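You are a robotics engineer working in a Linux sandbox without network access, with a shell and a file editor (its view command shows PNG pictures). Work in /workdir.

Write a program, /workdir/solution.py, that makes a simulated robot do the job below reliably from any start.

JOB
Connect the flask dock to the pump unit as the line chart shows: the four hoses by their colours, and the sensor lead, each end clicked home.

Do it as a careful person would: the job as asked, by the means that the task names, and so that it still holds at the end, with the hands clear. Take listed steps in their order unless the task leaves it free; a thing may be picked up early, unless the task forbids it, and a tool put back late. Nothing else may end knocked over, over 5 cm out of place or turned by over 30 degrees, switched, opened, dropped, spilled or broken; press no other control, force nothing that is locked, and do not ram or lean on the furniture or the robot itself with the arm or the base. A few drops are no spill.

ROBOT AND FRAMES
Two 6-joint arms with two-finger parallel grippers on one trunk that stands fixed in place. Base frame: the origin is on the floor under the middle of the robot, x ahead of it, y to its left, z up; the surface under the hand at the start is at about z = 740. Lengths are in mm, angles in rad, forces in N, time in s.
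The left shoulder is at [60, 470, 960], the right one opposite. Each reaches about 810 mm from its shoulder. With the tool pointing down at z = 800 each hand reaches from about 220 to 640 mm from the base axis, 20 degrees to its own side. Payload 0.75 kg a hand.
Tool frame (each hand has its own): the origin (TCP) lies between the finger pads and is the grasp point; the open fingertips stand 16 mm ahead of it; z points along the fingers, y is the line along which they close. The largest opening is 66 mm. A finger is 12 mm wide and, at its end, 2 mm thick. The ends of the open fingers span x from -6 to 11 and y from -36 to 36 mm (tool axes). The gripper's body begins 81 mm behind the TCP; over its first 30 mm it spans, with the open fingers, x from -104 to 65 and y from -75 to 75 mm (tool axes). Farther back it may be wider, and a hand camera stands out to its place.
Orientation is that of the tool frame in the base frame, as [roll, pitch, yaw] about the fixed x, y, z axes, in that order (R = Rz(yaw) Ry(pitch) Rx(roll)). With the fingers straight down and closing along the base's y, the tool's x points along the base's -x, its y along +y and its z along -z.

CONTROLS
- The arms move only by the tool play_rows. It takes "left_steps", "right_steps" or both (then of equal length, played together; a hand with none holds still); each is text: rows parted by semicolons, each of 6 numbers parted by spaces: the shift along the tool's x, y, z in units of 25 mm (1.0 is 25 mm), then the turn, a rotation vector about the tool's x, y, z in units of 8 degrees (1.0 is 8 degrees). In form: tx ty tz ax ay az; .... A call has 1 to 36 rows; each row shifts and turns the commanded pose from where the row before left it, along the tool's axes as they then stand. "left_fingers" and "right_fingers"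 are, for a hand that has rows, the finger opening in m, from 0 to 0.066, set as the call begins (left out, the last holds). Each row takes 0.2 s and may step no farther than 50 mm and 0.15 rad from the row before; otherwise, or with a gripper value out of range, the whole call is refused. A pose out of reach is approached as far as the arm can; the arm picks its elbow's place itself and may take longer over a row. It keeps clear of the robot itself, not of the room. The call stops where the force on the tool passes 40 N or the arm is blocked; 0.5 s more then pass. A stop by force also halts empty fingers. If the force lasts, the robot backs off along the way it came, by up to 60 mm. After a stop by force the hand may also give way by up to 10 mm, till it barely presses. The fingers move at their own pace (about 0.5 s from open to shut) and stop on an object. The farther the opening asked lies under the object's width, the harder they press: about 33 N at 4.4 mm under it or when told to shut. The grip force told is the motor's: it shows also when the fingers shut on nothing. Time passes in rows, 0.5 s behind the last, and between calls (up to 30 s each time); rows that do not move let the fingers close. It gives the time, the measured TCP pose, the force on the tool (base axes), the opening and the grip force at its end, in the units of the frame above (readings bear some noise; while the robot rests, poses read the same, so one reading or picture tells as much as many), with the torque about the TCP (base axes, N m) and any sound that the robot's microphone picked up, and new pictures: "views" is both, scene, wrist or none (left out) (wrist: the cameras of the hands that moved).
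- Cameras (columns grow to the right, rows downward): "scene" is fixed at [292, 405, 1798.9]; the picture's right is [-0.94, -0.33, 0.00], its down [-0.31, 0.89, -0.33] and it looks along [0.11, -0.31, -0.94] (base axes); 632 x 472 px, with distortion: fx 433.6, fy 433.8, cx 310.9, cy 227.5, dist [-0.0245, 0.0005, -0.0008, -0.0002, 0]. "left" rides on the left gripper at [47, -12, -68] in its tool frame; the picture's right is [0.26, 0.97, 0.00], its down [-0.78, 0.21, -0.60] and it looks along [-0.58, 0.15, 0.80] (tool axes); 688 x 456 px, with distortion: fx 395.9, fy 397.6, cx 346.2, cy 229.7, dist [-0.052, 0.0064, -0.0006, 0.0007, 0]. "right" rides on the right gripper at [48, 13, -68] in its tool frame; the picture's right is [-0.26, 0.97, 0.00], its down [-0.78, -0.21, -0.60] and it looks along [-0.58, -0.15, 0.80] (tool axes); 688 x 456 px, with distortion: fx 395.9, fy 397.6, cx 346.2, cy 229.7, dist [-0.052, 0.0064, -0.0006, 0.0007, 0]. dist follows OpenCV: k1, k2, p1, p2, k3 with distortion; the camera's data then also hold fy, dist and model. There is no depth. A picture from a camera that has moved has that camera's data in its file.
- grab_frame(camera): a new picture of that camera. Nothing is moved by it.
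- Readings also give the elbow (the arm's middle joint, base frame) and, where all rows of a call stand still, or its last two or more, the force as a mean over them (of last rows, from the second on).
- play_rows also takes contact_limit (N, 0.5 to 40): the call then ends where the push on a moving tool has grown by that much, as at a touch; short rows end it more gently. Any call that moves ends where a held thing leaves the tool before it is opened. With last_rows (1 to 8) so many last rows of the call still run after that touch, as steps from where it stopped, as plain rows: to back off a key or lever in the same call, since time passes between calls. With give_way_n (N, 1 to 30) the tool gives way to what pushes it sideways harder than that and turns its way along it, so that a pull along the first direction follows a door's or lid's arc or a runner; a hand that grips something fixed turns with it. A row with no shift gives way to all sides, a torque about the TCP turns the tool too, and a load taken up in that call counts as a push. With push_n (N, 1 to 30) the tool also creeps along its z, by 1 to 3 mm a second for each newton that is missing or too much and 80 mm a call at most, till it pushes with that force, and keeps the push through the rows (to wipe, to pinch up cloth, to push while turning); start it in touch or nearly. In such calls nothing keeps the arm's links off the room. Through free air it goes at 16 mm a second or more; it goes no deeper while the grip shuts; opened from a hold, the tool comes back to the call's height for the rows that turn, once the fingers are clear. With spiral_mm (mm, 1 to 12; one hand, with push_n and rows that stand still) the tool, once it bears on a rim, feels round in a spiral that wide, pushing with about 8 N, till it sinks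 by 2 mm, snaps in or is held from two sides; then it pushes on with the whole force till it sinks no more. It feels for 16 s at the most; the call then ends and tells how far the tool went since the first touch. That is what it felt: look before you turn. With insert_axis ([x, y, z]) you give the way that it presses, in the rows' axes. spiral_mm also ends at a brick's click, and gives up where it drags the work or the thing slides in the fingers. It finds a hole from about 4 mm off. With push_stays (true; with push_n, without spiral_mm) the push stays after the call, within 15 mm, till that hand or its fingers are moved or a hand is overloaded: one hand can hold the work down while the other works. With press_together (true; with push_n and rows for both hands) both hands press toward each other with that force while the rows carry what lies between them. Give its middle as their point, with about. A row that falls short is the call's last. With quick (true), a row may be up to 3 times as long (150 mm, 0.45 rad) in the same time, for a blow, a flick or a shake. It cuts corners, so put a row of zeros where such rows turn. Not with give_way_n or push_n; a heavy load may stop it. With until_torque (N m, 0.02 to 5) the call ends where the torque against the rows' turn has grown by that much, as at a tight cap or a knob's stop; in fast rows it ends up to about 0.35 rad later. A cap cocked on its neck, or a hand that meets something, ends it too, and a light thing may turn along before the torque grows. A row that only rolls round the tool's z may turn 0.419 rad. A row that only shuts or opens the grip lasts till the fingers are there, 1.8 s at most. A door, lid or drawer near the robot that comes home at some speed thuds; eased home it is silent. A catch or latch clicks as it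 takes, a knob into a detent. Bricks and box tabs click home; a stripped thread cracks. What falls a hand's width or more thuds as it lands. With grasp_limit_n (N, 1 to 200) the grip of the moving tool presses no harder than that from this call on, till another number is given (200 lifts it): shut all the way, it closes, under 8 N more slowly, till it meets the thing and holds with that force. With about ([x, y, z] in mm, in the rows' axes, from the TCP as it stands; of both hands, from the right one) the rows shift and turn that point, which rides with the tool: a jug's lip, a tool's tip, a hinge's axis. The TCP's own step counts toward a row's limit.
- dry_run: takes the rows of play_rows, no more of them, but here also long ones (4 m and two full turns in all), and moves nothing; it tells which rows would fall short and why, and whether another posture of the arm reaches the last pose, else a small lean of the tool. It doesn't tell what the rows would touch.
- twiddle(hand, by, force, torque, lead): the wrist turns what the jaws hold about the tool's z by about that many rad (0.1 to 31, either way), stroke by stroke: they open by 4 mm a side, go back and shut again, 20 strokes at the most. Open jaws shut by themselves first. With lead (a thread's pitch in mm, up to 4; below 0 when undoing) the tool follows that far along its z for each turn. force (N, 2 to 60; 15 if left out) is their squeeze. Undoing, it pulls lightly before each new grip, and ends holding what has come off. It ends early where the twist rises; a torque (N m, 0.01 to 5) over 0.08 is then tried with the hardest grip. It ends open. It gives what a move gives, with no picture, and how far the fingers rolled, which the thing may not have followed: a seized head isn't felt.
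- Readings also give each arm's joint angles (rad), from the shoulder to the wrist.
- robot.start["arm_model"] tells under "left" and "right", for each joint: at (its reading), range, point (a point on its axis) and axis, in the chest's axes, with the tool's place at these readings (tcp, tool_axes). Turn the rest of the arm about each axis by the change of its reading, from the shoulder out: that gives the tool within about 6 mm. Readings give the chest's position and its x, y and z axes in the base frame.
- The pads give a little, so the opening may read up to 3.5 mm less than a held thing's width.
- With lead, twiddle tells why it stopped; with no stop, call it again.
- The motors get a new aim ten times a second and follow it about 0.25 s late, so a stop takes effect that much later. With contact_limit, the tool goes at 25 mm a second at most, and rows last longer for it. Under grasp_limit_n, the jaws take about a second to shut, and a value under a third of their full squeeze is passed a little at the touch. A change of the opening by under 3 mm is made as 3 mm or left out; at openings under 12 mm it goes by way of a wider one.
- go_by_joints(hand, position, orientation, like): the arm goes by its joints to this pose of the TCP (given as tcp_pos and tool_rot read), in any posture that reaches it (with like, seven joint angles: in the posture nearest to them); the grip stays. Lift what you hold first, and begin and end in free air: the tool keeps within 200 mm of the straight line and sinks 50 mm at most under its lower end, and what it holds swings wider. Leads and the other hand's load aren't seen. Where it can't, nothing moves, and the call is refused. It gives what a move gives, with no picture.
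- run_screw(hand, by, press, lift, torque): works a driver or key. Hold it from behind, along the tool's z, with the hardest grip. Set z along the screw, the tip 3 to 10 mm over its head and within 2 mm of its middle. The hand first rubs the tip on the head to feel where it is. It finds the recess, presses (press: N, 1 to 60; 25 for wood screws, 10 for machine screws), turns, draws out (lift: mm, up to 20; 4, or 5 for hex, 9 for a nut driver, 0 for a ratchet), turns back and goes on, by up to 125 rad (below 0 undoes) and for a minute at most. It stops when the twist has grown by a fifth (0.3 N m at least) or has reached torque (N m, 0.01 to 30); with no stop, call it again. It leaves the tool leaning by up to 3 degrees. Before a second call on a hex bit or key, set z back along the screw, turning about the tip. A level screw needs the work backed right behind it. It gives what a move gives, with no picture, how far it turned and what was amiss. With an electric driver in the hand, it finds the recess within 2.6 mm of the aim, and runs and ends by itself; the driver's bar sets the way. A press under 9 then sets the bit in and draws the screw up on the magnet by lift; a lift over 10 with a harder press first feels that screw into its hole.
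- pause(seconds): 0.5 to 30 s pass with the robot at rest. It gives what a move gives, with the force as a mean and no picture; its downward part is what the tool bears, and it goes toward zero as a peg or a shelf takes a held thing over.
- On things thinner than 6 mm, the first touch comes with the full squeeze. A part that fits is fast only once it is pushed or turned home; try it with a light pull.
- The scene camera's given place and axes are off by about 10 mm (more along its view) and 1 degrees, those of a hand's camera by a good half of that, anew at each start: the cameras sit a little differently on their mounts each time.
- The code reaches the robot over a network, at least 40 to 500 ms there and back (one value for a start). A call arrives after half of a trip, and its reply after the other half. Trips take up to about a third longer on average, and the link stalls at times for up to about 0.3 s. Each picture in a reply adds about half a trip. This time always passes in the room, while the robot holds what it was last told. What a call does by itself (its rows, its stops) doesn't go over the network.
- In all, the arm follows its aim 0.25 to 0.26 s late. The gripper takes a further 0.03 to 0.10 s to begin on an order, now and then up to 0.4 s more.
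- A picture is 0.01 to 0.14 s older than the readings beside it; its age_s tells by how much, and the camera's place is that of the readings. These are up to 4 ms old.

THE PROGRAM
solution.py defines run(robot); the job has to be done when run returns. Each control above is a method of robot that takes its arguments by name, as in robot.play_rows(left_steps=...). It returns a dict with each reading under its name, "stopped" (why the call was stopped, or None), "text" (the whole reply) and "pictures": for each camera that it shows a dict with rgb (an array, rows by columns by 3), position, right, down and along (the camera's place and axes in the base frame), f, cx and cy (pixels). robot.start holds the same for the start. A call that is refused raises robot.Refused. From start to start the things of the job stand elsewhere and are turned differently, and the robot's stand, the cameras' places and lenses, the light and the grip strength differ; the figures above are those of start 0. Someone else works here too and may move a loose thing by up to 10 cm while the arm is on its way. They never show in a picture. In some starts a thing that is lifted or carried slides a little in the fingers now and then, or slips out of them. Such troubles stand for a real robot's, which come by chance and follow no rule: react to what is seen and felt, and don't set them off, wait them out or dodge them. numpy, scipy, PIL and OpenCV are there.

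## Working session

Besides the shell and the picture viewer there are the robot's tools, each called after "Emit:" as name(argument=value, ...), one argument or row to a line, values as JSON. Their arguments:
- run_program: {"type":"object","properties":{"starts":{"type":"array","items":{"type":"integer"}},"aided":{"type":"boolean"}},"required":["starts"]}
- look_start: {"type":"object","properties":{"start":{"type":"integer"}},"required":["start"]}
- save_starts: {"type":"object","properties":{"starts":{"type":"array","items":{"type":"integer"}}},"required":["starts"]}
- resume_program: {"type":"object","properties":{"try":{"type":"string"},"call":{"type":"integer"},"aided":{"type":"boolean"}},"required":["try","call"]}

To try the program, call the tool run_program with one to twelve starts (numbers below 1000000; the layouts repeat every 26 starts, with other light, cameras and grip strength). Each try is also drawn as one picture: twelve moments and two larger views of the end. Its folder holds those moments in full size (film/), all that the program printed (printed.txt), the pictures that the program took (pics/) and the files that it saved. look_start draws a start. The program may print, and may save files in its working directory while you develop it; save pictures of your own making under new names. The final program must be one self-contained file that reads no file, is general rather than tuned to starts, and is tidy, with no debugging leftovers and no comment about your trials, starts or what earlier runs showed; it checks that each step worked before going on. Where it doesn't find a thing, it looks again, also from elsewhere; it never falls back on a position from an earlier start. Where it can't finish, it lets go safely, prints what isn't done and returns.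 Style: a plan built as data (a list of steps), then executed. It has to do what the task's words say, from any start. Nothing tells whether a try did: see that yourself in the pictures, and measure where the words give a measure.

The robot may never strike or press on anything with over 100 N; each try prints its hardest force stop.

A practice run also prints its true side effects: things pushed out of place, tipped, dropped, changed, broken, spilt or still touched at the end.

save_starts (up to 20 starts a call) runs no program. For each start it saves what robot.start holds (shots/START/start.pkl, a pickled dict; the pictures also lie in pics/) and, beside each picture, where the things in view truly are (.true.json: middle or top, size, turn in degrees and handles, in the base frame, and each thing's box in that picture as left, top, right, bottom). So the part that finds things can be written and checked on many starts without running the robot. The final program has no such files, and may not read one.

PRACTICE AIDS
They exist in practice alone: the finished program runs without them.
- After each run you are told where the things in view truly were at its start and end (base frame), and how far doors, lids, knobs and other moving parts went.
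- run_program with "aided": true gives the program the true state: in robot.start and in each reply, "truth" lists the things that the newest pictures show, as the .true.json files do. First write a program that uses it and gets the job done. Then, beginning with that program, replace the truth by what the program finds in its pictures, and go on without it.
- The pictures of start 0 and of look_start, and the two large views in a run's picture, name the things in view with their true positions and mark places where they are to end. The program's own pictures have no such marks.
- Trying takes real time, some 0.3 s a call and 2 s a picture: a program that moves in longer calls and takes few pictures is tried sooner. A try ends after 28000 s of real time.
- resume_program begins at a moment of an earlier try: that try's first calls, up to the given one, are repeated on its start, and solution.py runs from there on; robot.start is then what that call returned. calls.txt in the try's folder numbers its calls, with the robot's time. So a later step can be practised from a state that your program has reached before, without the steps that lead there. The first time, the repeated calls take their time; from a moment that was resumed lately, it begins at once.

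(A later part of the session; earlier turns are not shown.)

View /workdir/view/m.png

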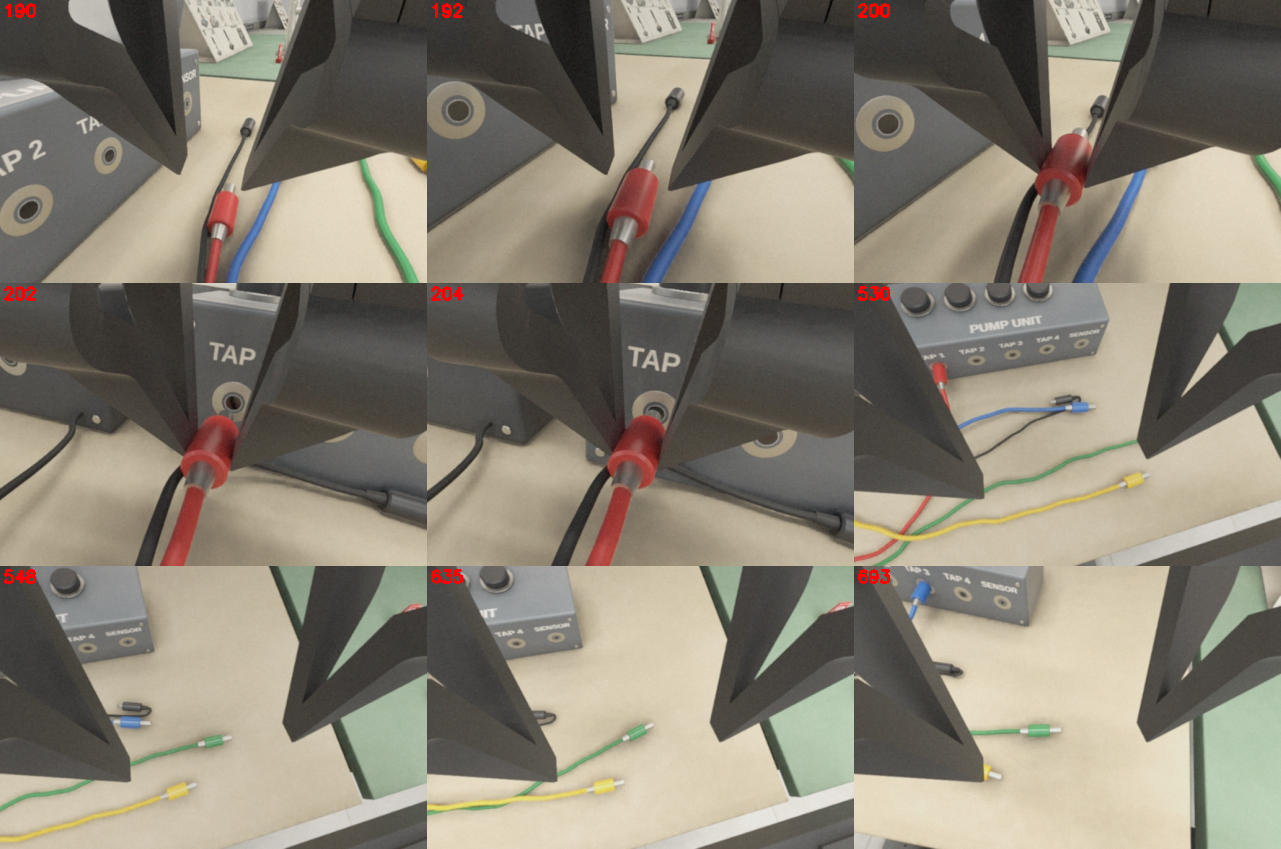

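```bash
cd /workdir && ls && cat build.sh && wc -l src/*.py && cat src/a.py src/b.py
```

```text
__pycache__
build.sh
dev
mkresume.py
pics
runs
sc
shots
si
so
solution.py
src
src_old1
src_old2
src_old3
st
start0
stats.py
view
#!/bin/sh
# usage: build.sh [final | extra dev files]
cd /workdir
if [ "$1" = final ]; then cat src/[a-z].py | grep -v '# DEV$' > solution.py; else cat src/[a-z].py "$@" dev/wrap.py > solution.py; fi
python3 -m py_compile solution.py && wc -l solution.py
  126 src/a.py
  326 src/b.py
  224 src/c.py
  157 src/d.py
  521 src/e.py
 1354 total
"""Connect the flask dock to the pump unit: four hoses and the sensor lead.

Lengths are in mm. Poses are 4 x 4 matrices, in the base frame unless said otherwise.
An "end" is a hose coupling or the sensor plug. Its frame lies in the middle of its
sleeve, with x toward its tip. A socket's frame lies in its mouth, with x into the unit.
"""
from collections import Counter, namedtuple
from contextlib import contextmanager, suppress
from copy import copy
from itertools import product

import cv2
import numpy as np
from scipy.ndimage import map_coordinates, maximum_filter
from scipy.optimize import least_squares
from scipy.spatial.transform import Rotation

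# --------------------------------------------------------------------------- the job

Step = namedtuple("Step", "colour unit socket")
PLAN = [
    Step("green", "dock", "HIGHLAND"),
    Step("yellow", "dock", "VALLEY"),
    Step("red", "dock", "HOUSE"),
    Step("blue", "dock", "FILTER"),
    Step("red", "pump", "TAP 1"),
    Step("green", "pump", "TAP 2"),
    Step("blue", "pump", "TAP 3"),
    Step("yellow", "pump", "TAP 4"),
    Step("black", "pump", "SENSOR"),
]
LEAD = PLAN[-1]
HOSE_COLOURS = "red", "green", "blue", "yellow"

# A unit's frame is that of its leftmost socket; sockets and side walls are given by their y.
Unit = namedtuple("Unit", "sockets left right")
UNITS = {
    "dock": Unit({"FILTER": 0, "HOUSE": -54, "VALLEY": -108, "HIGHLAND": -162}, 41, -236),
    "pump": Unit({"TAP 1": 0, "TAP 2": -54, "TAP 3": -108, "TAP 4": -162, "SENSOR": -218.7}, 41, -251),
}
TABLE_Z, TABLE_COLOUR = 740, (205, 190, 160)
TABLE_SIDES = 340, -505                 # its left side from the dock, its right one from the pump
TABLE_FRONT = -312                      # its near edge from the units' faces
OUTLET = -212                           # where the lead leaves the dock
SOCKET_Z = 785
FACE_TOP, FACE_FOOT = 48, -45           # the edges of a unit's face, from its sockets
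RING_X, RING_RADII = -2.5, (12.4, 6.5)  # the brass ring that stands out round a socket

# The radii of an end's sleeve, pin and conical tail, and the x of its sleeve's front, its tip and its tail's end.
Shape = namedtuple("Shape", "radius pin tail front tip back")
COUPLING = Shape(8.5, 4.0, (4.95, 4.0), 14, 30, -24)
PLUG = Shape(7.0, 2.5, (4.0, 2.8), 13.8, 23.8, -24)


def shape_of(colour):
    return PLUG if colour == "black" else COUPLING


class Trouble(Exception):
    """A step went wrong in a way that a fresh look and another attempt may mend."""


# -------------------------------------------------------------------------- geometry

def pose(at=(0, 0, 0), turn=(0, 0, 0)):
    """The pose with this origin and this rotation vector."""
    result = np.eye(4)
    result[:3, :3] = cv2.Rodrigues(np.array(turn, float))[0]
    result[:3, 3] = at
    return result


def shift(x=0.0, y=0.0, z=0.0):
    return pose((x, y, z))


def spin(x=0.0, y=0.0, z=0.0):
    """A turn in degrees."""
    return pose(turn=np.radians([x, y, z]))


inverse = np.linalg.inv
norm = np.linalg.norm


def place(frame, points):
    return np.asarray(points) @ frame[:3, :3].T + frame[:3, 3]


def between(first, second):
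    """Shift and rotation vector from one pose to another, along the first one's axes."""
    step = inverse(first) @ second
    return np.r_[step[:3, 3], Rotation.from_matrix(step[:3, :3]).as_rotvec()]


def apart(first, second):
    return norm(first[:3, 3] - second[:3, 3])


def heading(frame):
    return np.degrees(np.arctan2(frame[1, 0], frame[0, 0]))


def leaning(lean, roll=0.0):
    """Tool axes with the fingers down and, by lean, ahead; all of it rolled about x."""
    return spin(x=roll) @ spin(y=180 - lean)


def circle(x, radius, count=32):
    """A circle round the x axis."""
    angles = np.linspace(0, 2 * np.pi, count, endpoint=False)
    return np.c_[np.full(count, x), radius * np.cos(angles), radius * np.sin(angles)]


def span(half, step):
    """Values from -half to half, through zero."""
    return np.arange(-(half // step), half // step + 1) * step


def grid(*axes):
    return np.stack(np.meshgrid(*axes, indexing="ij"), -1).reshape(-1, len(axes)).astype(float)


def box(xs, ys, zs):
    """The corners of a box with these limits."""
    return grid(xs, ys, zs)

# ---------------------------------------------------------------------------- seeing

def finger(opening, side):
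    """Corners of one finger in the tool frame, by level from the tip back:
    front inner, back inner, back outer and front outer."""
    corners = np.array([
        [[-3.0, 0.0, 19.3], [6.8, 0.0, 19.3], [6.8, 2.2, 19.3], [-3.0, 2.2, 19.3]],
        [[-18.9, 4.4, -25], [15.8, 4.4, -25], [15.8, 21.3, -25], [-18.9, 21.3, -25]],
        [[-26.0, 6.4, -45], [20.0, 6.4, -45], [20.0, 28.0, -40], [-26.0, 28.0, -40]],
    ])
    return (corners + [0, opening / 2, 0]) * [1, side, 1]


def sample(image, pixels):
    return map_coordinates(image, [pixels[..., 1], pixels[..., 0]], order=1, mode="constant")


class View:
    """A picture of a hand's camera, freed of distortion and colour cast, with the pose it was taken from."""

    def __init__(self, hand, picture):
        self.hand, self.joints, self.opening = hand, hand.joints, hand.opening
        self.lens = np.array([[picture["f"], 0, picture["cx"]], [0, picture["fy"], picture["cy"]], [0, 0, 1]])
        self.rgb = np.float32(cv2.undistort(picture["rgb"], self.lens, np.array(picture["dist"])) * hand.gains)

    @property
    def tool(self):
        return self.hand.tool_at(self.joints)

    @property
    def camera(self):
        return self.tool @ self.hand.mount

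    def project(self, points):
        seen = place(inverse(self.camera), points) @ self.lens.T
        return seen[..., :2] / np.maximum(seen[..., 2:], 1)

    def hull(self, points):
        return cv2.convexHull(np.round(self.project(points.reshape(-1, 3))).astype(np.int32))

    def unhidden(self, solids=(), fingers=True):
        """1 where the picture shows neither a finger nor one of these solids."""
        mask = np.ones(self.rgb.shape[:2], np.float32)
        solids = list(solids)
        for side in (1, -1) if fingers else ():
            corners = place(self.tool, finger(self.opening, side))
            solids += [corners[:2], corners[1:]]
        for solid in solids:
            cv2.fillConvexPoly(mask, self.hull(solid), 0)
        return cv2.erode(mask, np.ones((5, 5), np.uint8), borderValue=0)

    def field(self, colour):
        """An image that is about 1 higher on things of this colour than beside them."""
        smooth = cv2.GaussianBlur(self.rgb, (0, 0), 0.8)
        if colour == "brass":
            return 1.5 * np.log(np.maximum(1.5 * smooth[..., 0] - 0.7 * smooth[..., 2], 0) + 15)
        red, green, blue = cv2.split(np.log(smooth + 12))
        if colour == "black":
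            bright = np.maximum(np.maximum(red, green), blue)
            return np.float32(np.percentile(bright, 80)) - bright
        excess, least, full = {
            "red": (red - np.maximum(green, blue), 0.22, 0.62),
            "green": (green - np.maximum(red, blue), 0.04, 0.34),
            "blue": (blue - np.maximum(red, green), 0.1, 0.33),
            "yellow": (np.minimum(red, green) - blue, 0.32, 0.66),
        }[colour]
        return np.clip((excess - least) / (full - least), 0, 1)

    def white_balance(self):
        """The gains that give the table in this picture its true colour."""
        pixels = self.project(grid(np.arange(250, 480, 5), self.camera[1, 3] + span(200, 5), [TABLE_Z]))
        pixels = pixels[sample(self.unhidden(), pixels) > 0.99]
        return np.divide(TABLE_COLOUR, [np.median(sample(channel, pixels)) for channel in cv2.split(self.rgb)])

    def clear_of_others(self, colour):
        """1 where the picture shows no hose of another colour."""
        others = np.max([self.field(other) for other in HOSE_COLOURS if other != colour], axis=0)
        return cv2.erode(np.float32(others < 0.6), np.ones((5, 5), np.uint8))

    def shade(self, colour):
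        """An image that is 1 on things of this colour and 0 on the table."""
        return np.clip(2.5 * self.field(colour) - 0.9, 0, 1) if colour == "black" else self.field(colour)


def along(corners, spacing=1.5):
    """Points and directions along a polyline."""
    corners = np.asarray(corners, float)
    legs = np.diff(corners, axis=0)
    lengths = norm(legs, axis=1)
    marks = np.r_[0, np.cumsum(lengths)]
    steps = np.arange(spacing / 2, marks[-1], spacing)
    leg = np.searchsorted(marks, steps) - 1
    directions = legs[leg] / lengths[leg, None]
    return np.c_[corners[leg] + directions * (steps - marks[leg])[:, None], directions]


def loop(corners, spacing=1.5):
    return along(np.vstack([corners, corners[:1]]), spacing)


# An outline is a list of points with directions, in its thing's frame. Seen from the
# camera it runs clockwise round the side on which the field is high.

def finger_outline(opening):
    parts = []
    for side in (1, -1):
        tip, upper, _ = finger(opening, side)
        for edge in ([upper[0], tip[0], tip[1]], [tip[2], upper[2]]):
            parts.append(along(edge[::side]))
    return np.vstack(parts)


def face_outline(unit):
    outer, inner = RING_RADII
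    parts = [along([[0, unit.left - 8, FACE_FOOT], [0, unit.right + 8, FACE_FOOT]], 3)]
    for y in unit.sockets.values():
        parts += [loop(circle(RING_X, outer, 64) + [0, y, 0]), loop(circle(RING_X, inner, 64)[::-1] + [0, y, 0])]
    return np.vstack(parts)


def end_outline(view, frame, shape):
    def silhouette(*rims):
        points = np.vstack([circle(x, radius, 48) for x, radius in rims])
        pixels = view.project(place(frame, points)).astype(np.float32)
        return loop(points[cv2.convexHull(pixels, returnPoints=False).ravel()], 1), cv2.convexHull(pixels)

    def depth(outline, hull):
        pixels = view.project(place(frame, outline[:, :3]))
        return np.array([cv2.pointPolygonTest(hull, tuple(pixel), True) for pixel in pixels])

    sleeve, sleeve_hull = silhouette(*[(side * (shape.front - cut), shape.radius - 1 + cut)
                                       for side in (1, -1) for cut in (0, 1)])
    from_behind = place(inverse(frame), view.camera[:3, 3])[0] < 0
    if from_behind:
        stub, stub_hull = silhouette((-shape.front, shape.tail[0]), (shape.back, shape.tail[1]))
    else:
        stub, stub_hull = silhouette((shape.front, shape.pin), (shape.tip, shape.pin))
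    sleeve = sleeve[depth(sleeve, stub_hull) < -1]
    # The glossy flanks mirror what lies beside them, so they look narrower and count for less.
    flank = np.abs(sleeve[:, 3]) > 0.8
    parts = [sleeve[~flank], sleeve[flank][::3] * [1, 0.96, 0.96, 1, 1, 1]]
    if shape is not PLUG:
        parts.append(stub[depth(stub, sleeve_hull) > 2] * [1, 1, 1, -1, -1, -1])
    elif from_behind:
        parts.append(stub[(depth(stub, sleeve_hull) < -1) & (np.abs(stub[:, 3]) > 0.8)][::2])
    return np.vstack(parts)


def trace(view, frame, outline):
    """The outline's pixels and their outward normals."""
    pixels = view.project(place(frame, outline[:, :3]))
    tangents = view.project(place(frame, outline[:, :3] + 0.1 * outline[:, 3:])) - pixels
    return pixels, tangents[:, ::-1] * [1, -1] / (norm(tangents, axis=1, keepdims=True) + 1e-9)


def best_offset(view, field, mask, frame, outline, offsets):
    """The frame moved by that one of the offsets at which the outline has most contrast."""
    _, normals = trace(view, frame, outline)
    pixels = view.project(place(frame, outline[:, :3] + offsets[:, None]))
    smooth = cv2.GaussianBlur(field, (0, 0), 1.2)
    contrast = sample(smooth, pixels - 3 * normals) - sample(smooth, pixels + 3 * normals)
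    seen = np.minimum(sample(mask, pixels - 3 * normals), sample(mask, pixels + 3 * normals))
    return frame @ pose(offsets[(np.clip(contrast, -0.6, 0.6) * seen).sum(1).argmax()])


def find_edges(view, field, pixels, normals, reach):
    """How far along each normal the field drops, and how sharply."""
    steps = np.arange(-reach - 3, reach + 3.1, 0.5)
    lines = pixels[:, None] + steps[:, None] * normals[:, None]
    values = sample(field, lines)
    drops = (values[:, :-8] - values[:, 8:])[:, 2:-2]
    best = (drops * np.exp(-0.5 * (steps[6:-6] / reach) ** 2)).argmax(1)
    colours = np.stack([sample(view.rgb[..., channel], lines) for channel in range(3)], -1)
    slopes = norm(colours[:, 2:] - colours[:, :-2], axis=-1) ** 2
    rows, window = np.arange(len(pixels)), best[:, None] + 5 + np.arange(-4, 5)
    weights = slopes[rows[:, None], window] + 1e-6
    return (weights * steps[1:-1][window]).sum(1) / weights.sum(1), drops[rows, best]


def fit(view, field, mask, outline, guess, leeway, prior=None):
    """Fit a thing's pose to the edges in a picture, starting from the guess.

    leeway tells how far it may lie from the prior, in mm and degrees about its own axes.
    Returns the pose and, for each point of the outline that is in sight, whether it sits on an edge."""
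    prior = guess if prior is None else prior
    scale = np.r_[leeway[:3], np.radians(leeway[3:])]
    state = between(prior, guess) / scale

    def frame_at(values):
        return prior @ pose(*(values * scale).reshape(2, 3))

    for reach in (7, 5, 3, 2, 2):
        pixels, normals = trace(view, frame_at(state), outline)
        seen = sample(mask, pixels) > 0.99
        gaps, drops = find_edges(view, field, pixels, normals, reach)
        slopes = np.stack([((trace(view, frame_at(state + 0.01 * axis), outline)[0] - pixels) * normals).sum(1)
                           for axis in np.eye(6)], 1) / 0.01
        step, misfit = np.zeros(6), gaps
        for _ in range(5):
            weights = seen * np.clip(drops / 0.4 - 0.25, 0, 1) / (1 + (2.5 * misfit / reach) ** 2) ** 2
            step = np.linalg.solve(slopes.T * weights @ slopes + np.eye(6), slopes.T * weights @ gaps - state)
            misfit = gaps - slopes @ step
        state = state + step
    return frame_at(state), ((np.abs(misfit) < 1.5) & (drops > 0.2))[seen]


def calibrate(hand, views):
    """Find where the camera truly sits on the hand, from the outline of the open fingers.
    In the brightest of several views, each pixel shows either a finger or the table."""
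    view = copy(views[0])
    view.rgb = np.max([each.rgb for each in views], axis=0)
    warmth = view.field("brass")
    field = np.clip(np.percentile(warmth, 75) - warmth - 0.15, 0, 0.6)
    mask, outline = view.unhidden(fingers=False), finger_outline(view.opening)
    offsets = grid(span(20, 1.5), span(20, 1.5), span(33, 3)) @ hand.mount[:3, :3].T
    guess = best_offset(view, field, mask, view.tool, outline, offsets)
    tool, hits = fit(view, field, mask, outline, guess, [10, 10, 10, 0.5, 0.5, 0.5])
    say('   calibrated', hand.name, between(view.tool, tool)[:3], 'hits %.2f' % hits.mean())  # DEV
    if hits.mean() > 0.85:
        hand.mount = inverse(tool) @ view.camera
    return hits.mean() > 0.85


def peaks(scores, least, apart):
    """Indices of the local maxima that reach this score, the best first."""
    found = np.argwhere((scores >= least) & (scores == maximum_filter(scores, apart)))
    return sorted(map(tuple, found), key=lambda index: -scores[index])


def find_rings(view):
    """The places of the brass rings that the picture shows."""
    field, mask, eye = view.field("brass"), view.unhidden(), view.camera[:3, 3]
    radii = np.hypot(*np.mgrid[-16:17, -16:17])
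    ring = cv2.GaussianBlur(np.float32((radii < RING_RADII[0]) & (radii > RING_RADII[1])), (0, 0), 1)
    rings = []
    for x in eye[0] + np.arange(140, 380, 12):
        wall = grid([x], eye[1] + span(300, 1), SOCKET_Z + span(30, 1)).reshape(601, 61, 3)
        pixels = view.project(wall)
        scores = cv2.matchTemplate(sample(field, pixels), ring, cv2.TM_CCOEFF_NORMED)
        scores *= cv2.erode(sample(mask, pixels), np.ones((21, 21)))[16:-16, 16:-16]
        for row, column in peaks(scores, 0.6, 15):
            ray = wall[row + 16, column + 16] - eye
            rings.append(eye + ray * (SOCKET_Z - eye[2]) / ray[2])
    return rings


def rows_of_rings(rings):
    """Merge the sightings of each ring and part the rings into rows, from left to right."""
    if not rings:
        return []
    rings = np.array(sorted(rings, key=lambda ring: -ring[1]))
    rings = rings[np.abs(rings[:, 0] - np.median(rings[:, 0])) < 30]
    groups = np.split(rings, np.flatnonzero(np.diff(rings[:, 1]) < -20) + 1)
    rings = np.array([np.median(group, axis=0) for group in groups])
    return np.split(rings, np.flatnonzero(np.diff(rings[:, 1]) < -130) + 1)


def fit_end(view, colour, guess, leeway, mask, offsets=None):
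    """An end's pose near the guess, and the share of its outline that bears it out; hidden parts count half."""
    field, shape, frame = view.field(colour), shape_of(colour), guess
    mask = mask * view.clear_of_others(colour)
    if offsets is not None:
        frame = best_offset(view, field, mask, frame, end_outline(view, frame, shape), offsets)
    for _ in range(2):
        outline = end_outline(view, frame, shape)
        frame, hits = fit(view, field, mask, outline, frame, leeway, guess)
    return frame, 2 * hits.sum() / (len(outline) + len(hits))


def lies_reversed(view, colour, end, mask):
    """Whether the hose is seen to leave the end at what was taken for its tip. Hidden parts count half."""
    shade, mask, signs = view.shade(colour), mask * view.clear_of_others(colour), []
    for turn in (0, 180):
        rays = [end @ spin(z=turn) @ shift(x=-24) @ spin(z=bend) for bend in span(32, 4)]
        pixels = view.project([place(ray, grid(-np.arange(3, 30, 3), [0], [-2])) for ray in rays])
        signs.append((0.5 + sample(mask, pixels) * (sample(shade, pixels) - 0.5)).mean(1).max())
    return signs[1] > signs[0] + 0.15


def mean_at(view, image, frames, probes):
    """For each frame, the image's mean at these points of it."""
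    return sample(image, view.project(probes @ frames[:, :3, :3].transpose(0, 2, 1) + frames[:, None, :3, 3])).mean(1)


def find_stretches(view, colour, mask):
    """Frames along the hose of this colour, where it lies straight and has room for a finger on either side."""
    own = view.shade(colour) * view.clear_of_others(colour) * mask
    taken = np.max([view.shade(each) for each in (*HOSE_COLOURS, "black")] + [1 - mask], axis=0)
    table = grid(np.arange(160, 680, 2), view.camera[1, 3] + span(400, 2), [TABLE_Z + 3])
    trials = np.array([spin(z=turn) for turn in range(0, 180, 10)])
    stretches = []
    for point in table[sample(own, view.project(table)) > 0.9][::2]:
        frames = pose(point) @ trials
        merits = (mean_at(view, own, frames, grid(span(15, 3), [0], [0]))
                  - 2 * mean_at(view, taken, frames, grid(span(12, 4), [-16, -12, -8, 8, 12, 16], [0])))
        if merits.max() > 0.8:
            stretches.append(frames[merits.argmax()] @ shift(z=shape_of(colour).radius - 3))
    return stretches


def find_ends(view, colour, mask):
    """The ends of this colour that lie on the table, the clearest first."""
    shape, eye = shape_of(colour), view.camera[:3, 3]
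    shade = view.shade(colour)
    table = grid(np.arange(160, 680, 2), eye[1] + span(400, 2), [TABLE_Z + shape.radius]).reshape(260, 401, 3)
    plan = sample(shade * mask, view.project(table))
    blobs = cv2.GaussianBlur(plan, (0, 0), 2.5) - cv2.GaussianBlur(plan, (0, 0), 8)

    inner, outer = shape.radius - 2.5, shape.radius + 4.5
    probes = [(1.0, grid(span(10, 5), [-inner, 0, inner], [0])),
              (0.5, grid([-28, -31, -34], [0], [-1])),
              (-0.7, grid([-22, -17, -8, 0, 8, 17, 22], [-outer, outer], [0])),
              (-0.5, grid([23, 27, 31], [-3, 0, 3], [0]))]
    trials = np.array([pose((x, y, 0), (0, 0, turn))
                       for x, y, turn in grid(span(6, 2), span(6, 2), np.radians(np.arange(0, 360, 10)))])
    ends = []
    for index in peaks(blobs, 0.5 if shape is PLUG else 0.35, 13)[:12]:
        frames = pose(table[index]) @ trials
        merits = sum(weight * mean_at(view, shade, frames, points) for weight, points in probes)
        if merits.max() > 0.7:
            frame, support = fit_end(view, colour, frames[merits.argmax()], [5, 5, 4, 0.01, 3, 8], mask)
            if support > 0.55:
                ends.append((merits.max() + support, frame @ spin(z=180 * lies_reversed(view, colour, frame, mask))))
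    return [frame for _, frame in sorted(ends, key=lambda end: -end[0])]
```

```bash
cd /workdir && cat src/c.py src/d.py
```

```text
# ------------------------------------------------------------------------------ arms

def camera_pose(picture):
    axes = np.transpose([picture["right"], picture["down"], picture["along"]])
    return pose(picture["position"], Rotation.from_matrix(axes).as_rotvec())


class Hand:
    """One arm: moves it to poses in spite of its soft joints, and takes its pictures.

    joints (as read) and aim (as commanded) are the robot's own angles. The true ones are
    larger by offsets, and tool and all goals are true poses."""

    JOINTS = [0, 1, 3, 4, 5, 6]
    # By how many rad friction holds each joint back; then further friction and sag for each mm of reach.
    FRICTION = np.array([2.6, 10, 6.7, 1.8, 3.8, 1.5]) / 1e3
    DRAG, DROOP = np.array([[0, 18, 0, 0, 0, 0], [0, -50, -10, 0, 0, 0]]) / 1e6
    STIFFNESS = np.array([155, 250, 370, 82, 184, 50]) * 1e3    # N mm for each rad beyond that
    OFFSET_SPREAD = np.array([20, 15, 15, 40, 40, 40]) / 1e3    # rad that a joint's reading may be off
    EASE = [0.6, 0.35, 0.2, 0.1, 0.04, 0]                       # the shares of a last row that are left
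    LINK, STRETCH = 303, 575                                    # upper arm or forearm; shoulder to wrist at most

    def __init__(self, robot, name):
        self.robot, self.name = robot, name
        self.side = 1 if name == "left" else -1
        model = robot.start["arm_model"][name]
        chest = np.array(robot.start["chest position"])
        self.zero = np.array(model["at"])[self.JOINTS]
        self.low, self.high = np.array(model["range"])[self.JOINTS].T
        self.pivots = np.array(model["point"])[self.JOINTS] + chest
        self.axes = np.array(model["axis"])[self.JOINTS]
        self.axes /= norm(self.axes, axis=1, keepdims=True)
        self.zero_tool = pose(model["tcp"] + chest,
                              Rotation.from_matrix(np.transpose(model["tool_axes"])).as_rotvec())
        self.wrist = place(inverse(self.zero_tool), self.pivots[4])
        self.offsets, self.sag, self.load, self.gains = np.zeros(6), np.zeros(6), 0, 1
        self.read(robot.start)
        self.aim = self.joints
        picture = robot.start["pictures"][name]
        self.mount = self.told_mount = inverse(self.tool) @ camera_pose(picture)
        self.gains = View(self, picture).white_balance()

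    def forward(self, joints):
        """The tool's pose at these joint angles, and its Jacobian."""
        frame, axes, pivots = np.eye(4), [], []
        for axis, pivot, angle in zip(self.axes, self.pivots, joints - self.zero):
            axes.append(frame[:3, :3] @ axis)
            pivots.append(place(frame, pivot))
            link = pose(turn=axis * angle)
            link[:3, 3] = pivot - link[:3, :3] @ pivot
            frame = frame @ link
        tool = frame @ self.zero_tool
        return tool, np.vstack([np.cross(axes, tool[:3, 3] - pivots).T, np.transpose(axes)])

    def solve(self, tool, joints):
        """The joint angles, near the given ones, that put the tool at this pose."""
        for _ in range(25):
            reached, jacobian = self.forward(joints)
            error = (between(reached, tool).reshape(2, 3) @ reached[:3, :3].T).ravel()
            if np.abs(error).max() < 1e-4 and (self.low < joints).all() and (joints < self.high).all():
                return joints
            joints = joints + np.clip(np.linalg.lstsq(jacobian, error, rcond=None)[0], -0.2, 0.2)
        raise Trouble(f"a pose is beyond the {self.name} arm's reach")

    def tool_at(self, joints):
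        return self.forward(joints + self.offsets)[0]

    @property
    def tool(self):
        return self.tool_at(self.joints)

    def at_ease(self, tool):
        """Whether the arm reaches this pose with elbow and wrist bent and the hand not turned round."""
        line = place(tool, self.wrist) - self.pivots[1]
        if norm(line) > self.STRETCH:
            return False
        slope = np.arcsin(line[2] / norm(line)) - np.arccos(norm(line) / (2 * self.LINK))
        forearm = pose(turn=(0, 0, np.arctan2(line[1], line[0]))) @ pose(turn=(0, -slope, 0))
        seen = tool[:3, :3].T @ forearm[:3, :3]
        return seen[2, 2] < -0.15 and seen[0, 0] < 0.9 * norm(seen[:2, 0])

    def refine(self, told):
        """Adjust the joint angles to the tool's pose as the robot tells it."""
        reached, jacobian = self.forward(self.joints)
        error = (between(reached, told).reshape(2, 3) @ reached[:3, :3].T).ravel()
        weighted = jacobian.T * np.repeat([1, 4e4], 3)
        self.joints = self.joints + np.linalg.solve(weighted @ jacobian + np.eye(6), weighted @ error)

    def read(self, reply):
        own = {key[len(self.name) + 1:]: value for key, value in reply.items() if key.startswith(self.name)}
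        self.joints = np.array(own["joint angles"])[self.JOINTS]
        self.refine(pose(own["tcp_pos"], Rotation.from_euler("xyz", own["tool_rot"]).as_rotvec()))
        self.opening = own["opening"]
        self.force = np.array(own["ft_force"])
        self.stopped = reply.get("stopped")
        self.heard = str(reply.get("heard", ""))

    def rows(self, aims):
        """The rows that lead from the present aim through these joint angles."""
        poses = [self.forward(aim)[0] for aim in [self.aim, *aims]]
        steps = [between(a, b) / np.repeat([25, np.radians(8)], 3) for a, b in zip(poses, poses[1:])]
        return {self.name + "_steps": "; ".join(" ".join(f"{value:.4f}" for value in step) for step in steps)}

    def play(self, aims, opening=None, gently=False):
        fingers = {} if opening is None else {self.name + "_fingers": opening / 1000}
        limit = {"contact_limit": 25} if gently else {}
        try:
            self.read(self.robot.play_rows(**self.rows(aims), **fingers, **limit))
        except self.robot.Refused as refusal:
            raise Trouble(f"a move was refused: {refusal}") from refusal
        self.aim, self.load = (self.joints + self.lead(self.joints), 0) if self.stopped else (aims[-1], self.load)

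    def set_fingers(self, opening):
        for _ in range(2):
            self.play([self.aim] * 3, opening)
            if not self.stopped:
                return

    def path(self, goals):
        """The joint angles along straight lines through these poses, in shorter steps down among the work."""
        tool, path = self.tool, [self.joints]
        for goal in goals:
            way, pace = between(tool, goal), 30 if min(tool[2, 3], goal[2, 3]) > 840 else 16
            count = int(np.ceil(max(norm(way[:3]) / pace, norm(way[3:]) / 0.09, 0.1)))
            for part in np.arange(1, count + 1) / count:
                ahead = tool @ pose(way[:3] * part, way[3:] * part)
                path.append(self.solve(ahead, path[-1] + self.offsets) - self.offsets)
            tool = goal

    def can_go(self, *goals):
        try:
            path = self.path(goals)
            reply = self.robot.dry_run(**self.rows(path[::-1][::len(path) // 30 + 1][::-1]))
        except (Trouble, self.robot.Refused):
            return False
        return not any("fall short" in key for key in reply)

    def yielding(self, frame, force):
        """How far the joints yield when the hand pushes at this frame, along its x."""
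        tool, jacobian = self.forward(self.joints + self.offsets)
        push = force * frame[:3, 0]
        return jacobian.T @ np.r_[push, np.cross(frame[:3, 3] - tool[:3, 3], push)] / self.STIFFNESS

    def lead(self, joints, sense=0):
        """How far the aim has to be ahead of these joint angles to hold them, or to move them in this sense."""
        reach = norm((self.forward(joints)[0][:3, 3] - self.pivots[1])[:2])
        return sense * (self.FRICTION + self.DRAG * reach) + self.DROOP * reach + self.sag

    def stepped(self, aims):
        """These aims, with as many between as keep every row short enough."""
        steps = [self.aim]
        for aim in aims:
            way = between(self.forward(steps[-1])[0], self.forward(aim)[0])
            count = int(max(norm(way[:3]) / 45, norm(way[3:]) / 0.13)) + 1
            steps += list(np.linspace(steps[-1], aim, count + 1)[1:])
        return steps[1:]

    def press(self, *goals, load=0, ease=EASE, **options):
        """Aim at these poses, each joint ahead by what its friction and the load take.
        Returns by how much each joint that was to move has missed its angle."""
        path = self.path(goals)
        path = np.vstack([path[:-1], path[-1] + np.outer(ease, path[-2] - path[-1])])
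        lead, sense, mark, aims = self.aim - self.joints - self.load, np.zeros(6), path[0], []
        for joints in path[1:]:
            moves = np.abs(joints - mark) > 0.001
            sense, mark = np.where(moves, np.sign(joints - mark), sense), np.where(moves, joints, mark)
            lead = np.where(sense, self.lead(joints, sense), lead)
            aims += [start + lead + load for start in ([joints] if aims else path[:2])]
        aims, self.load = self.stepped(aims), load
        for first in range(0, len(aims), 36):
            self.play(aims[first:first + 36], **options)
            if self.stopped:
                raise Trouble(f"the {self.name} hand {self.stopped}")
        return np.abs(sense) * (path[-1] - self.joints)

    def go(self, *goals, ease=(0, 0), **options):
        """Move through these poses in free air, and learn from the miss how far the joints sag."""
        misses = self.press(*goals, ease=ease, **options)
        if apart(self.tool, goals[-1]) > 20:
            raise Trouble(f"the {self.name} hand fell short")
        self.sag = self.sag + 0.5 * np.clip(misses, -0.02, 0.02)

    def settle(self, goal, within):
        """Get this close to a pose, unless the hand comes to rest on something."""
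        for _ in range(4):
            self.go(goal, ease=self.EASE)
            if apart(self.tool, goal) < within or self.force[2] > 9:
                return

    def reset_aim(self):
        """Command the pose that the arm has, so that its aim is known exactly."""
        joints, tool = self.joints, self.forward(self.joints)[0]
        with suppress(self.robot.Refused):
            self.read(self.robot.go_by_joints(
                hand=self.name, position=tool[:3, 3].tolist(), like=np.insert(joints, 2, 0).tolist(),
                orientation=Rotation.from_matrix(tool[:3, :3]).as_euler("xyz").tolist()))
            self.aim, self.sag, self.load = joints, np.zeros(6), 0

    def look(self):
        picture = self.robot.grab_frame(camera=self.name)["pictures"][self.name]
        self.refine(camera_pose(picture) @ inverse(self.told_mount))
        return View(self, picture)

    def look_from(self, station):
        self.go(station, opening=66)
        return self.look()

    def park(self):
        for _ in range(3):
            with suppress(Trouble):
                self.go(shift(300, self.side * 400, 1050) @ leaning(-20), opening=66)
                return
            self.reset_aim()

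    def withdraw(self):
        """Let go, and rise clear of the work."""
        with suppress(Trouble):
            self.set_fingers(max(self.opening, 25))
        for way in (-25 * self.tool[:3, 2], (-15, 10 * self.side, 60)):
            with suppress(Trouble):
                self.go(pose(way) @ self.tool)
        self.reset_aim()

# ------------------------------------------------------------- the units and the room

def find_units(hands):
    """Find both units by their rings, and calibrate the cameras and the arms on the way."""
    sightings, units = [], {}
    for hand, name in zip(hands, UNITS):
        for x, turn in ((320, 25), (280, 0), (370, 10), (300, -15)):
            views = [hand.look_from(shift(x, hand.side * y, 925) @ spin(z=-hand.side * turn) @ leaning(-2))
                     for y in (0, 125, 250, 375, 500)]
            if hand.mount is hand.told_mount and not calibrate(hand, views):
                continue
            rings = [find_rings(view) for view in views]
            rows = rows_of_rings(sum(rings, []))[::hand.side]
            if rows and len(rows[0]) == len(UNITS[name].sockets):
                units[name] = pose(np.mean(rows[0] - rings_of(name), axis=0))
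                sightings += zip(views, rings)
                break
        else:
            raise Trouble(f"the {name} is not to be seen")
        middle = units[name] @ shift(y=-90)
        for turn, lean, roll in ((30, 10, 0), (0, 23, 20), (-45, 0, 0)):
            station = (middle @ spin(z=hand.side * turn) @ shift(x=-130, z=90)
                       @ leaning(lean, -hand.side * roll))
            if hand.at_ease(station):
                view = hand.look_from(station)
                sightings.append((view, find_rings(view)))
        hand.park()
    return calibrate_arms(hands, units, sightings)


def rings_of(name):
    return grid([RING_X], list(UNITS[name].sockets.values()), [0])


def calibrate_arms(hands, guesses, sightings):
    """Find the joints' offsets and the units' poses that make all sightings of rings agree."""
    rays = [(view, place(inverse(view.camera), rings)) for view, rings in sightings if rings]

    def adopt(values):
        for hand, offsets in zip(hands, values[:12].reshape(2, 6)):
            hand.offsets = offsets * Hand.OFFSET_SPREAD
        return {name: guess @ shift(30 * x, 30 * y) @ spin(z=turn)
                for (name, guess), (x, y, turn) in zip(guesses.items(), values[12:].reshape(2, 3))}

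    def misses(values):
        sockets = np.vstack([place(frame, rings_of(name)) for name, frame in adopt(values).items()])
        parts = [values]
        for view, rings in rays:
            seen = place(inverse(view.camera), sockets)
            gaps = seen[:, :2] - rings[:, None, :2] / rings[:, None, 2:] * seen[:, 2:]
            parts.append(gaps[np.arange(len(rings)), norm(gaps, axis=2).argmin(1)].ravel())
        return np.concatenate(parts)

    # The hands may disagree by more than half the rings' spacing, so begin from several sideways slips.
    fits = []
    for slip in (0, -1, 1):
        values = np.zeros(18)
        values[[0, 6, 13, 16]] = slip * np.array([1.7, 1.7, -0.5, 0.5])
        for scale in (12, 3):
            result = least_squares(misses, values, loss="cauchy", f_scale=scale, ftol=1e-4)
            values = result.x
        fits.append(result)
    say('   arm fits', [round(each.cost) for each in fits])  # DEV
    return adopt(min(fits, key=lambda result: result.cost).x)


def edges(corners, count=6):
    """Points spread over a solid with two quadrangles for its ends."""
    first, second = np.reshape(corners, (2, 4, 3))
    parts = np.linspace(0, 1, count)[:, None, None]
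    levels = first + parts * (second - first)
    return (levels + parts[..., None] * (np.roll(levels, 1, axis=1) - levels)).reshape(-1, 3)


def gripper(opening):
    """Points on the gripper, in the tool frame, and the room that each of them needs."""
    fingers = [edges(finger(opening, side)[level:level + 2]) for side in (1, -1) for level in (0, 1)]
    bodies = [grid(span(30, 15), span(80, 10), [-72, -105]),    # the fingers' rail
              grid([45, 65], span(35, 7), [-70, -100]),         # the cameras
              grid([-104, -120], span(21, 7), [-95, -140])]
    points = np.vstack(fingers + bodies)
    return points, np.interp(points[:, 2], [-72, 19], [8, 0])


def distances(points, frame, corners):
    """How far the points lie outside a box; inside it, less than zero."""
    local = place(inverse(frame), points)
    beyond = np.maximum(corners[0] - local, local - corners[-1])
    return norm(np.maximum(beyond, 0), axis=1) + np.minimum(beyond.max(1), 0)


def end_solids(frame, shape):
    """Solids that hold an end and the start of its hose."""
    parts = ((-shape.front, shape.front, shape.radius + 0.5), (0, shape.tip, 4.5), (-45, 0, 6))
    return [place(frame, np.vstack([circle(back, radius), circle(front, radius)])) for back, front, radius in parts]


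# -------------------------------------------------------------------------- grasping

# A grip is the held end's pose in the tool frame. A grasp comes at a lying end from
# above, rolled about the end's axis by roll degrees.
Grasp = namedtuple("Grasp", "hand grip roll")
LEAN = 24       # degrees by which the fingers lean toward the tip, so that the gripper clears the units


def grip_for(shape, lean, roll=0, flip=0):
    """The grip that comes of shutting the fingers with their tips on the table."""
    tool = spin(z=flip) @ leaning(lean) @ shift(x=-1, z=-12)
    tips = np.vstack([finger(2 * shape.radius, side)[0] for side in (1, -1)])
    lowest = place(spin(x=roll) @ tool, tips)[:, 2].min()
    return inverse(tool) @ shift(z=(lowest + shape.radius) / np.cos(np.radians(roll)))


def is_firm(grip):
    """Whether the tip points away from the camera and the fingers reach past the sleeve's axis, about its middle."""
    x, _, z = place(inverse(grip), finger(0, 1)[0, 0])
    return grip[0, 0] < 0 and z < 0 and -1 < x < 12


def tool_for(end, grip, roll, height=0):
    """The tool's pose that has the end in this grip, or at a height over it."""
    return end @ spin(x=roll) @ shift(z=height) @ inverse(grip)


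def hover_for(end, grip, roll):
    """The tool's pose from which its camera sees the end before taking it."""
    return tool_for(end, grip, roll) @ shift(x=6, z=-75)


def loose(shape):
    """The opening at which the fingers pass round a sleeve."""
    return 2 * shape.radius + 8


def holds(hand, shape):
    return -3.5 < hand.opening - 2 * shape.radius < 0.8


def reach_down(end, grasp):
    """Lower the open fingers round an end till their tips rest on something."""
    hand, grip, roll = grasp
    free = np.clip(hand.force[2], 2, 6)
    for height in (1.5, -0.5, -2.5):
        hand.press(tool_for(end, grip, roll, height))
        if hand.force[2] > free + 3:
            return


def measure_grip(view, colour, grip, search=2):
    """The grip as the picture shows it."""
    offsets = grid(span(2 * search, 1), [0], span(search, 1))
    end, support = fit_end(view, colour, view.tool @ grip, [4, 0.3, 4, 0.01, 6, 1], view.unhidden(), offsets)
    say('   grip', _grip(inverse(view.tool) @ end), 'support %.2f' % support)  # DEV
    if support < 0.3:
        raise Trouble("the end is not to be made out in the fingers")
    return inverse(view.tool) @ end
```

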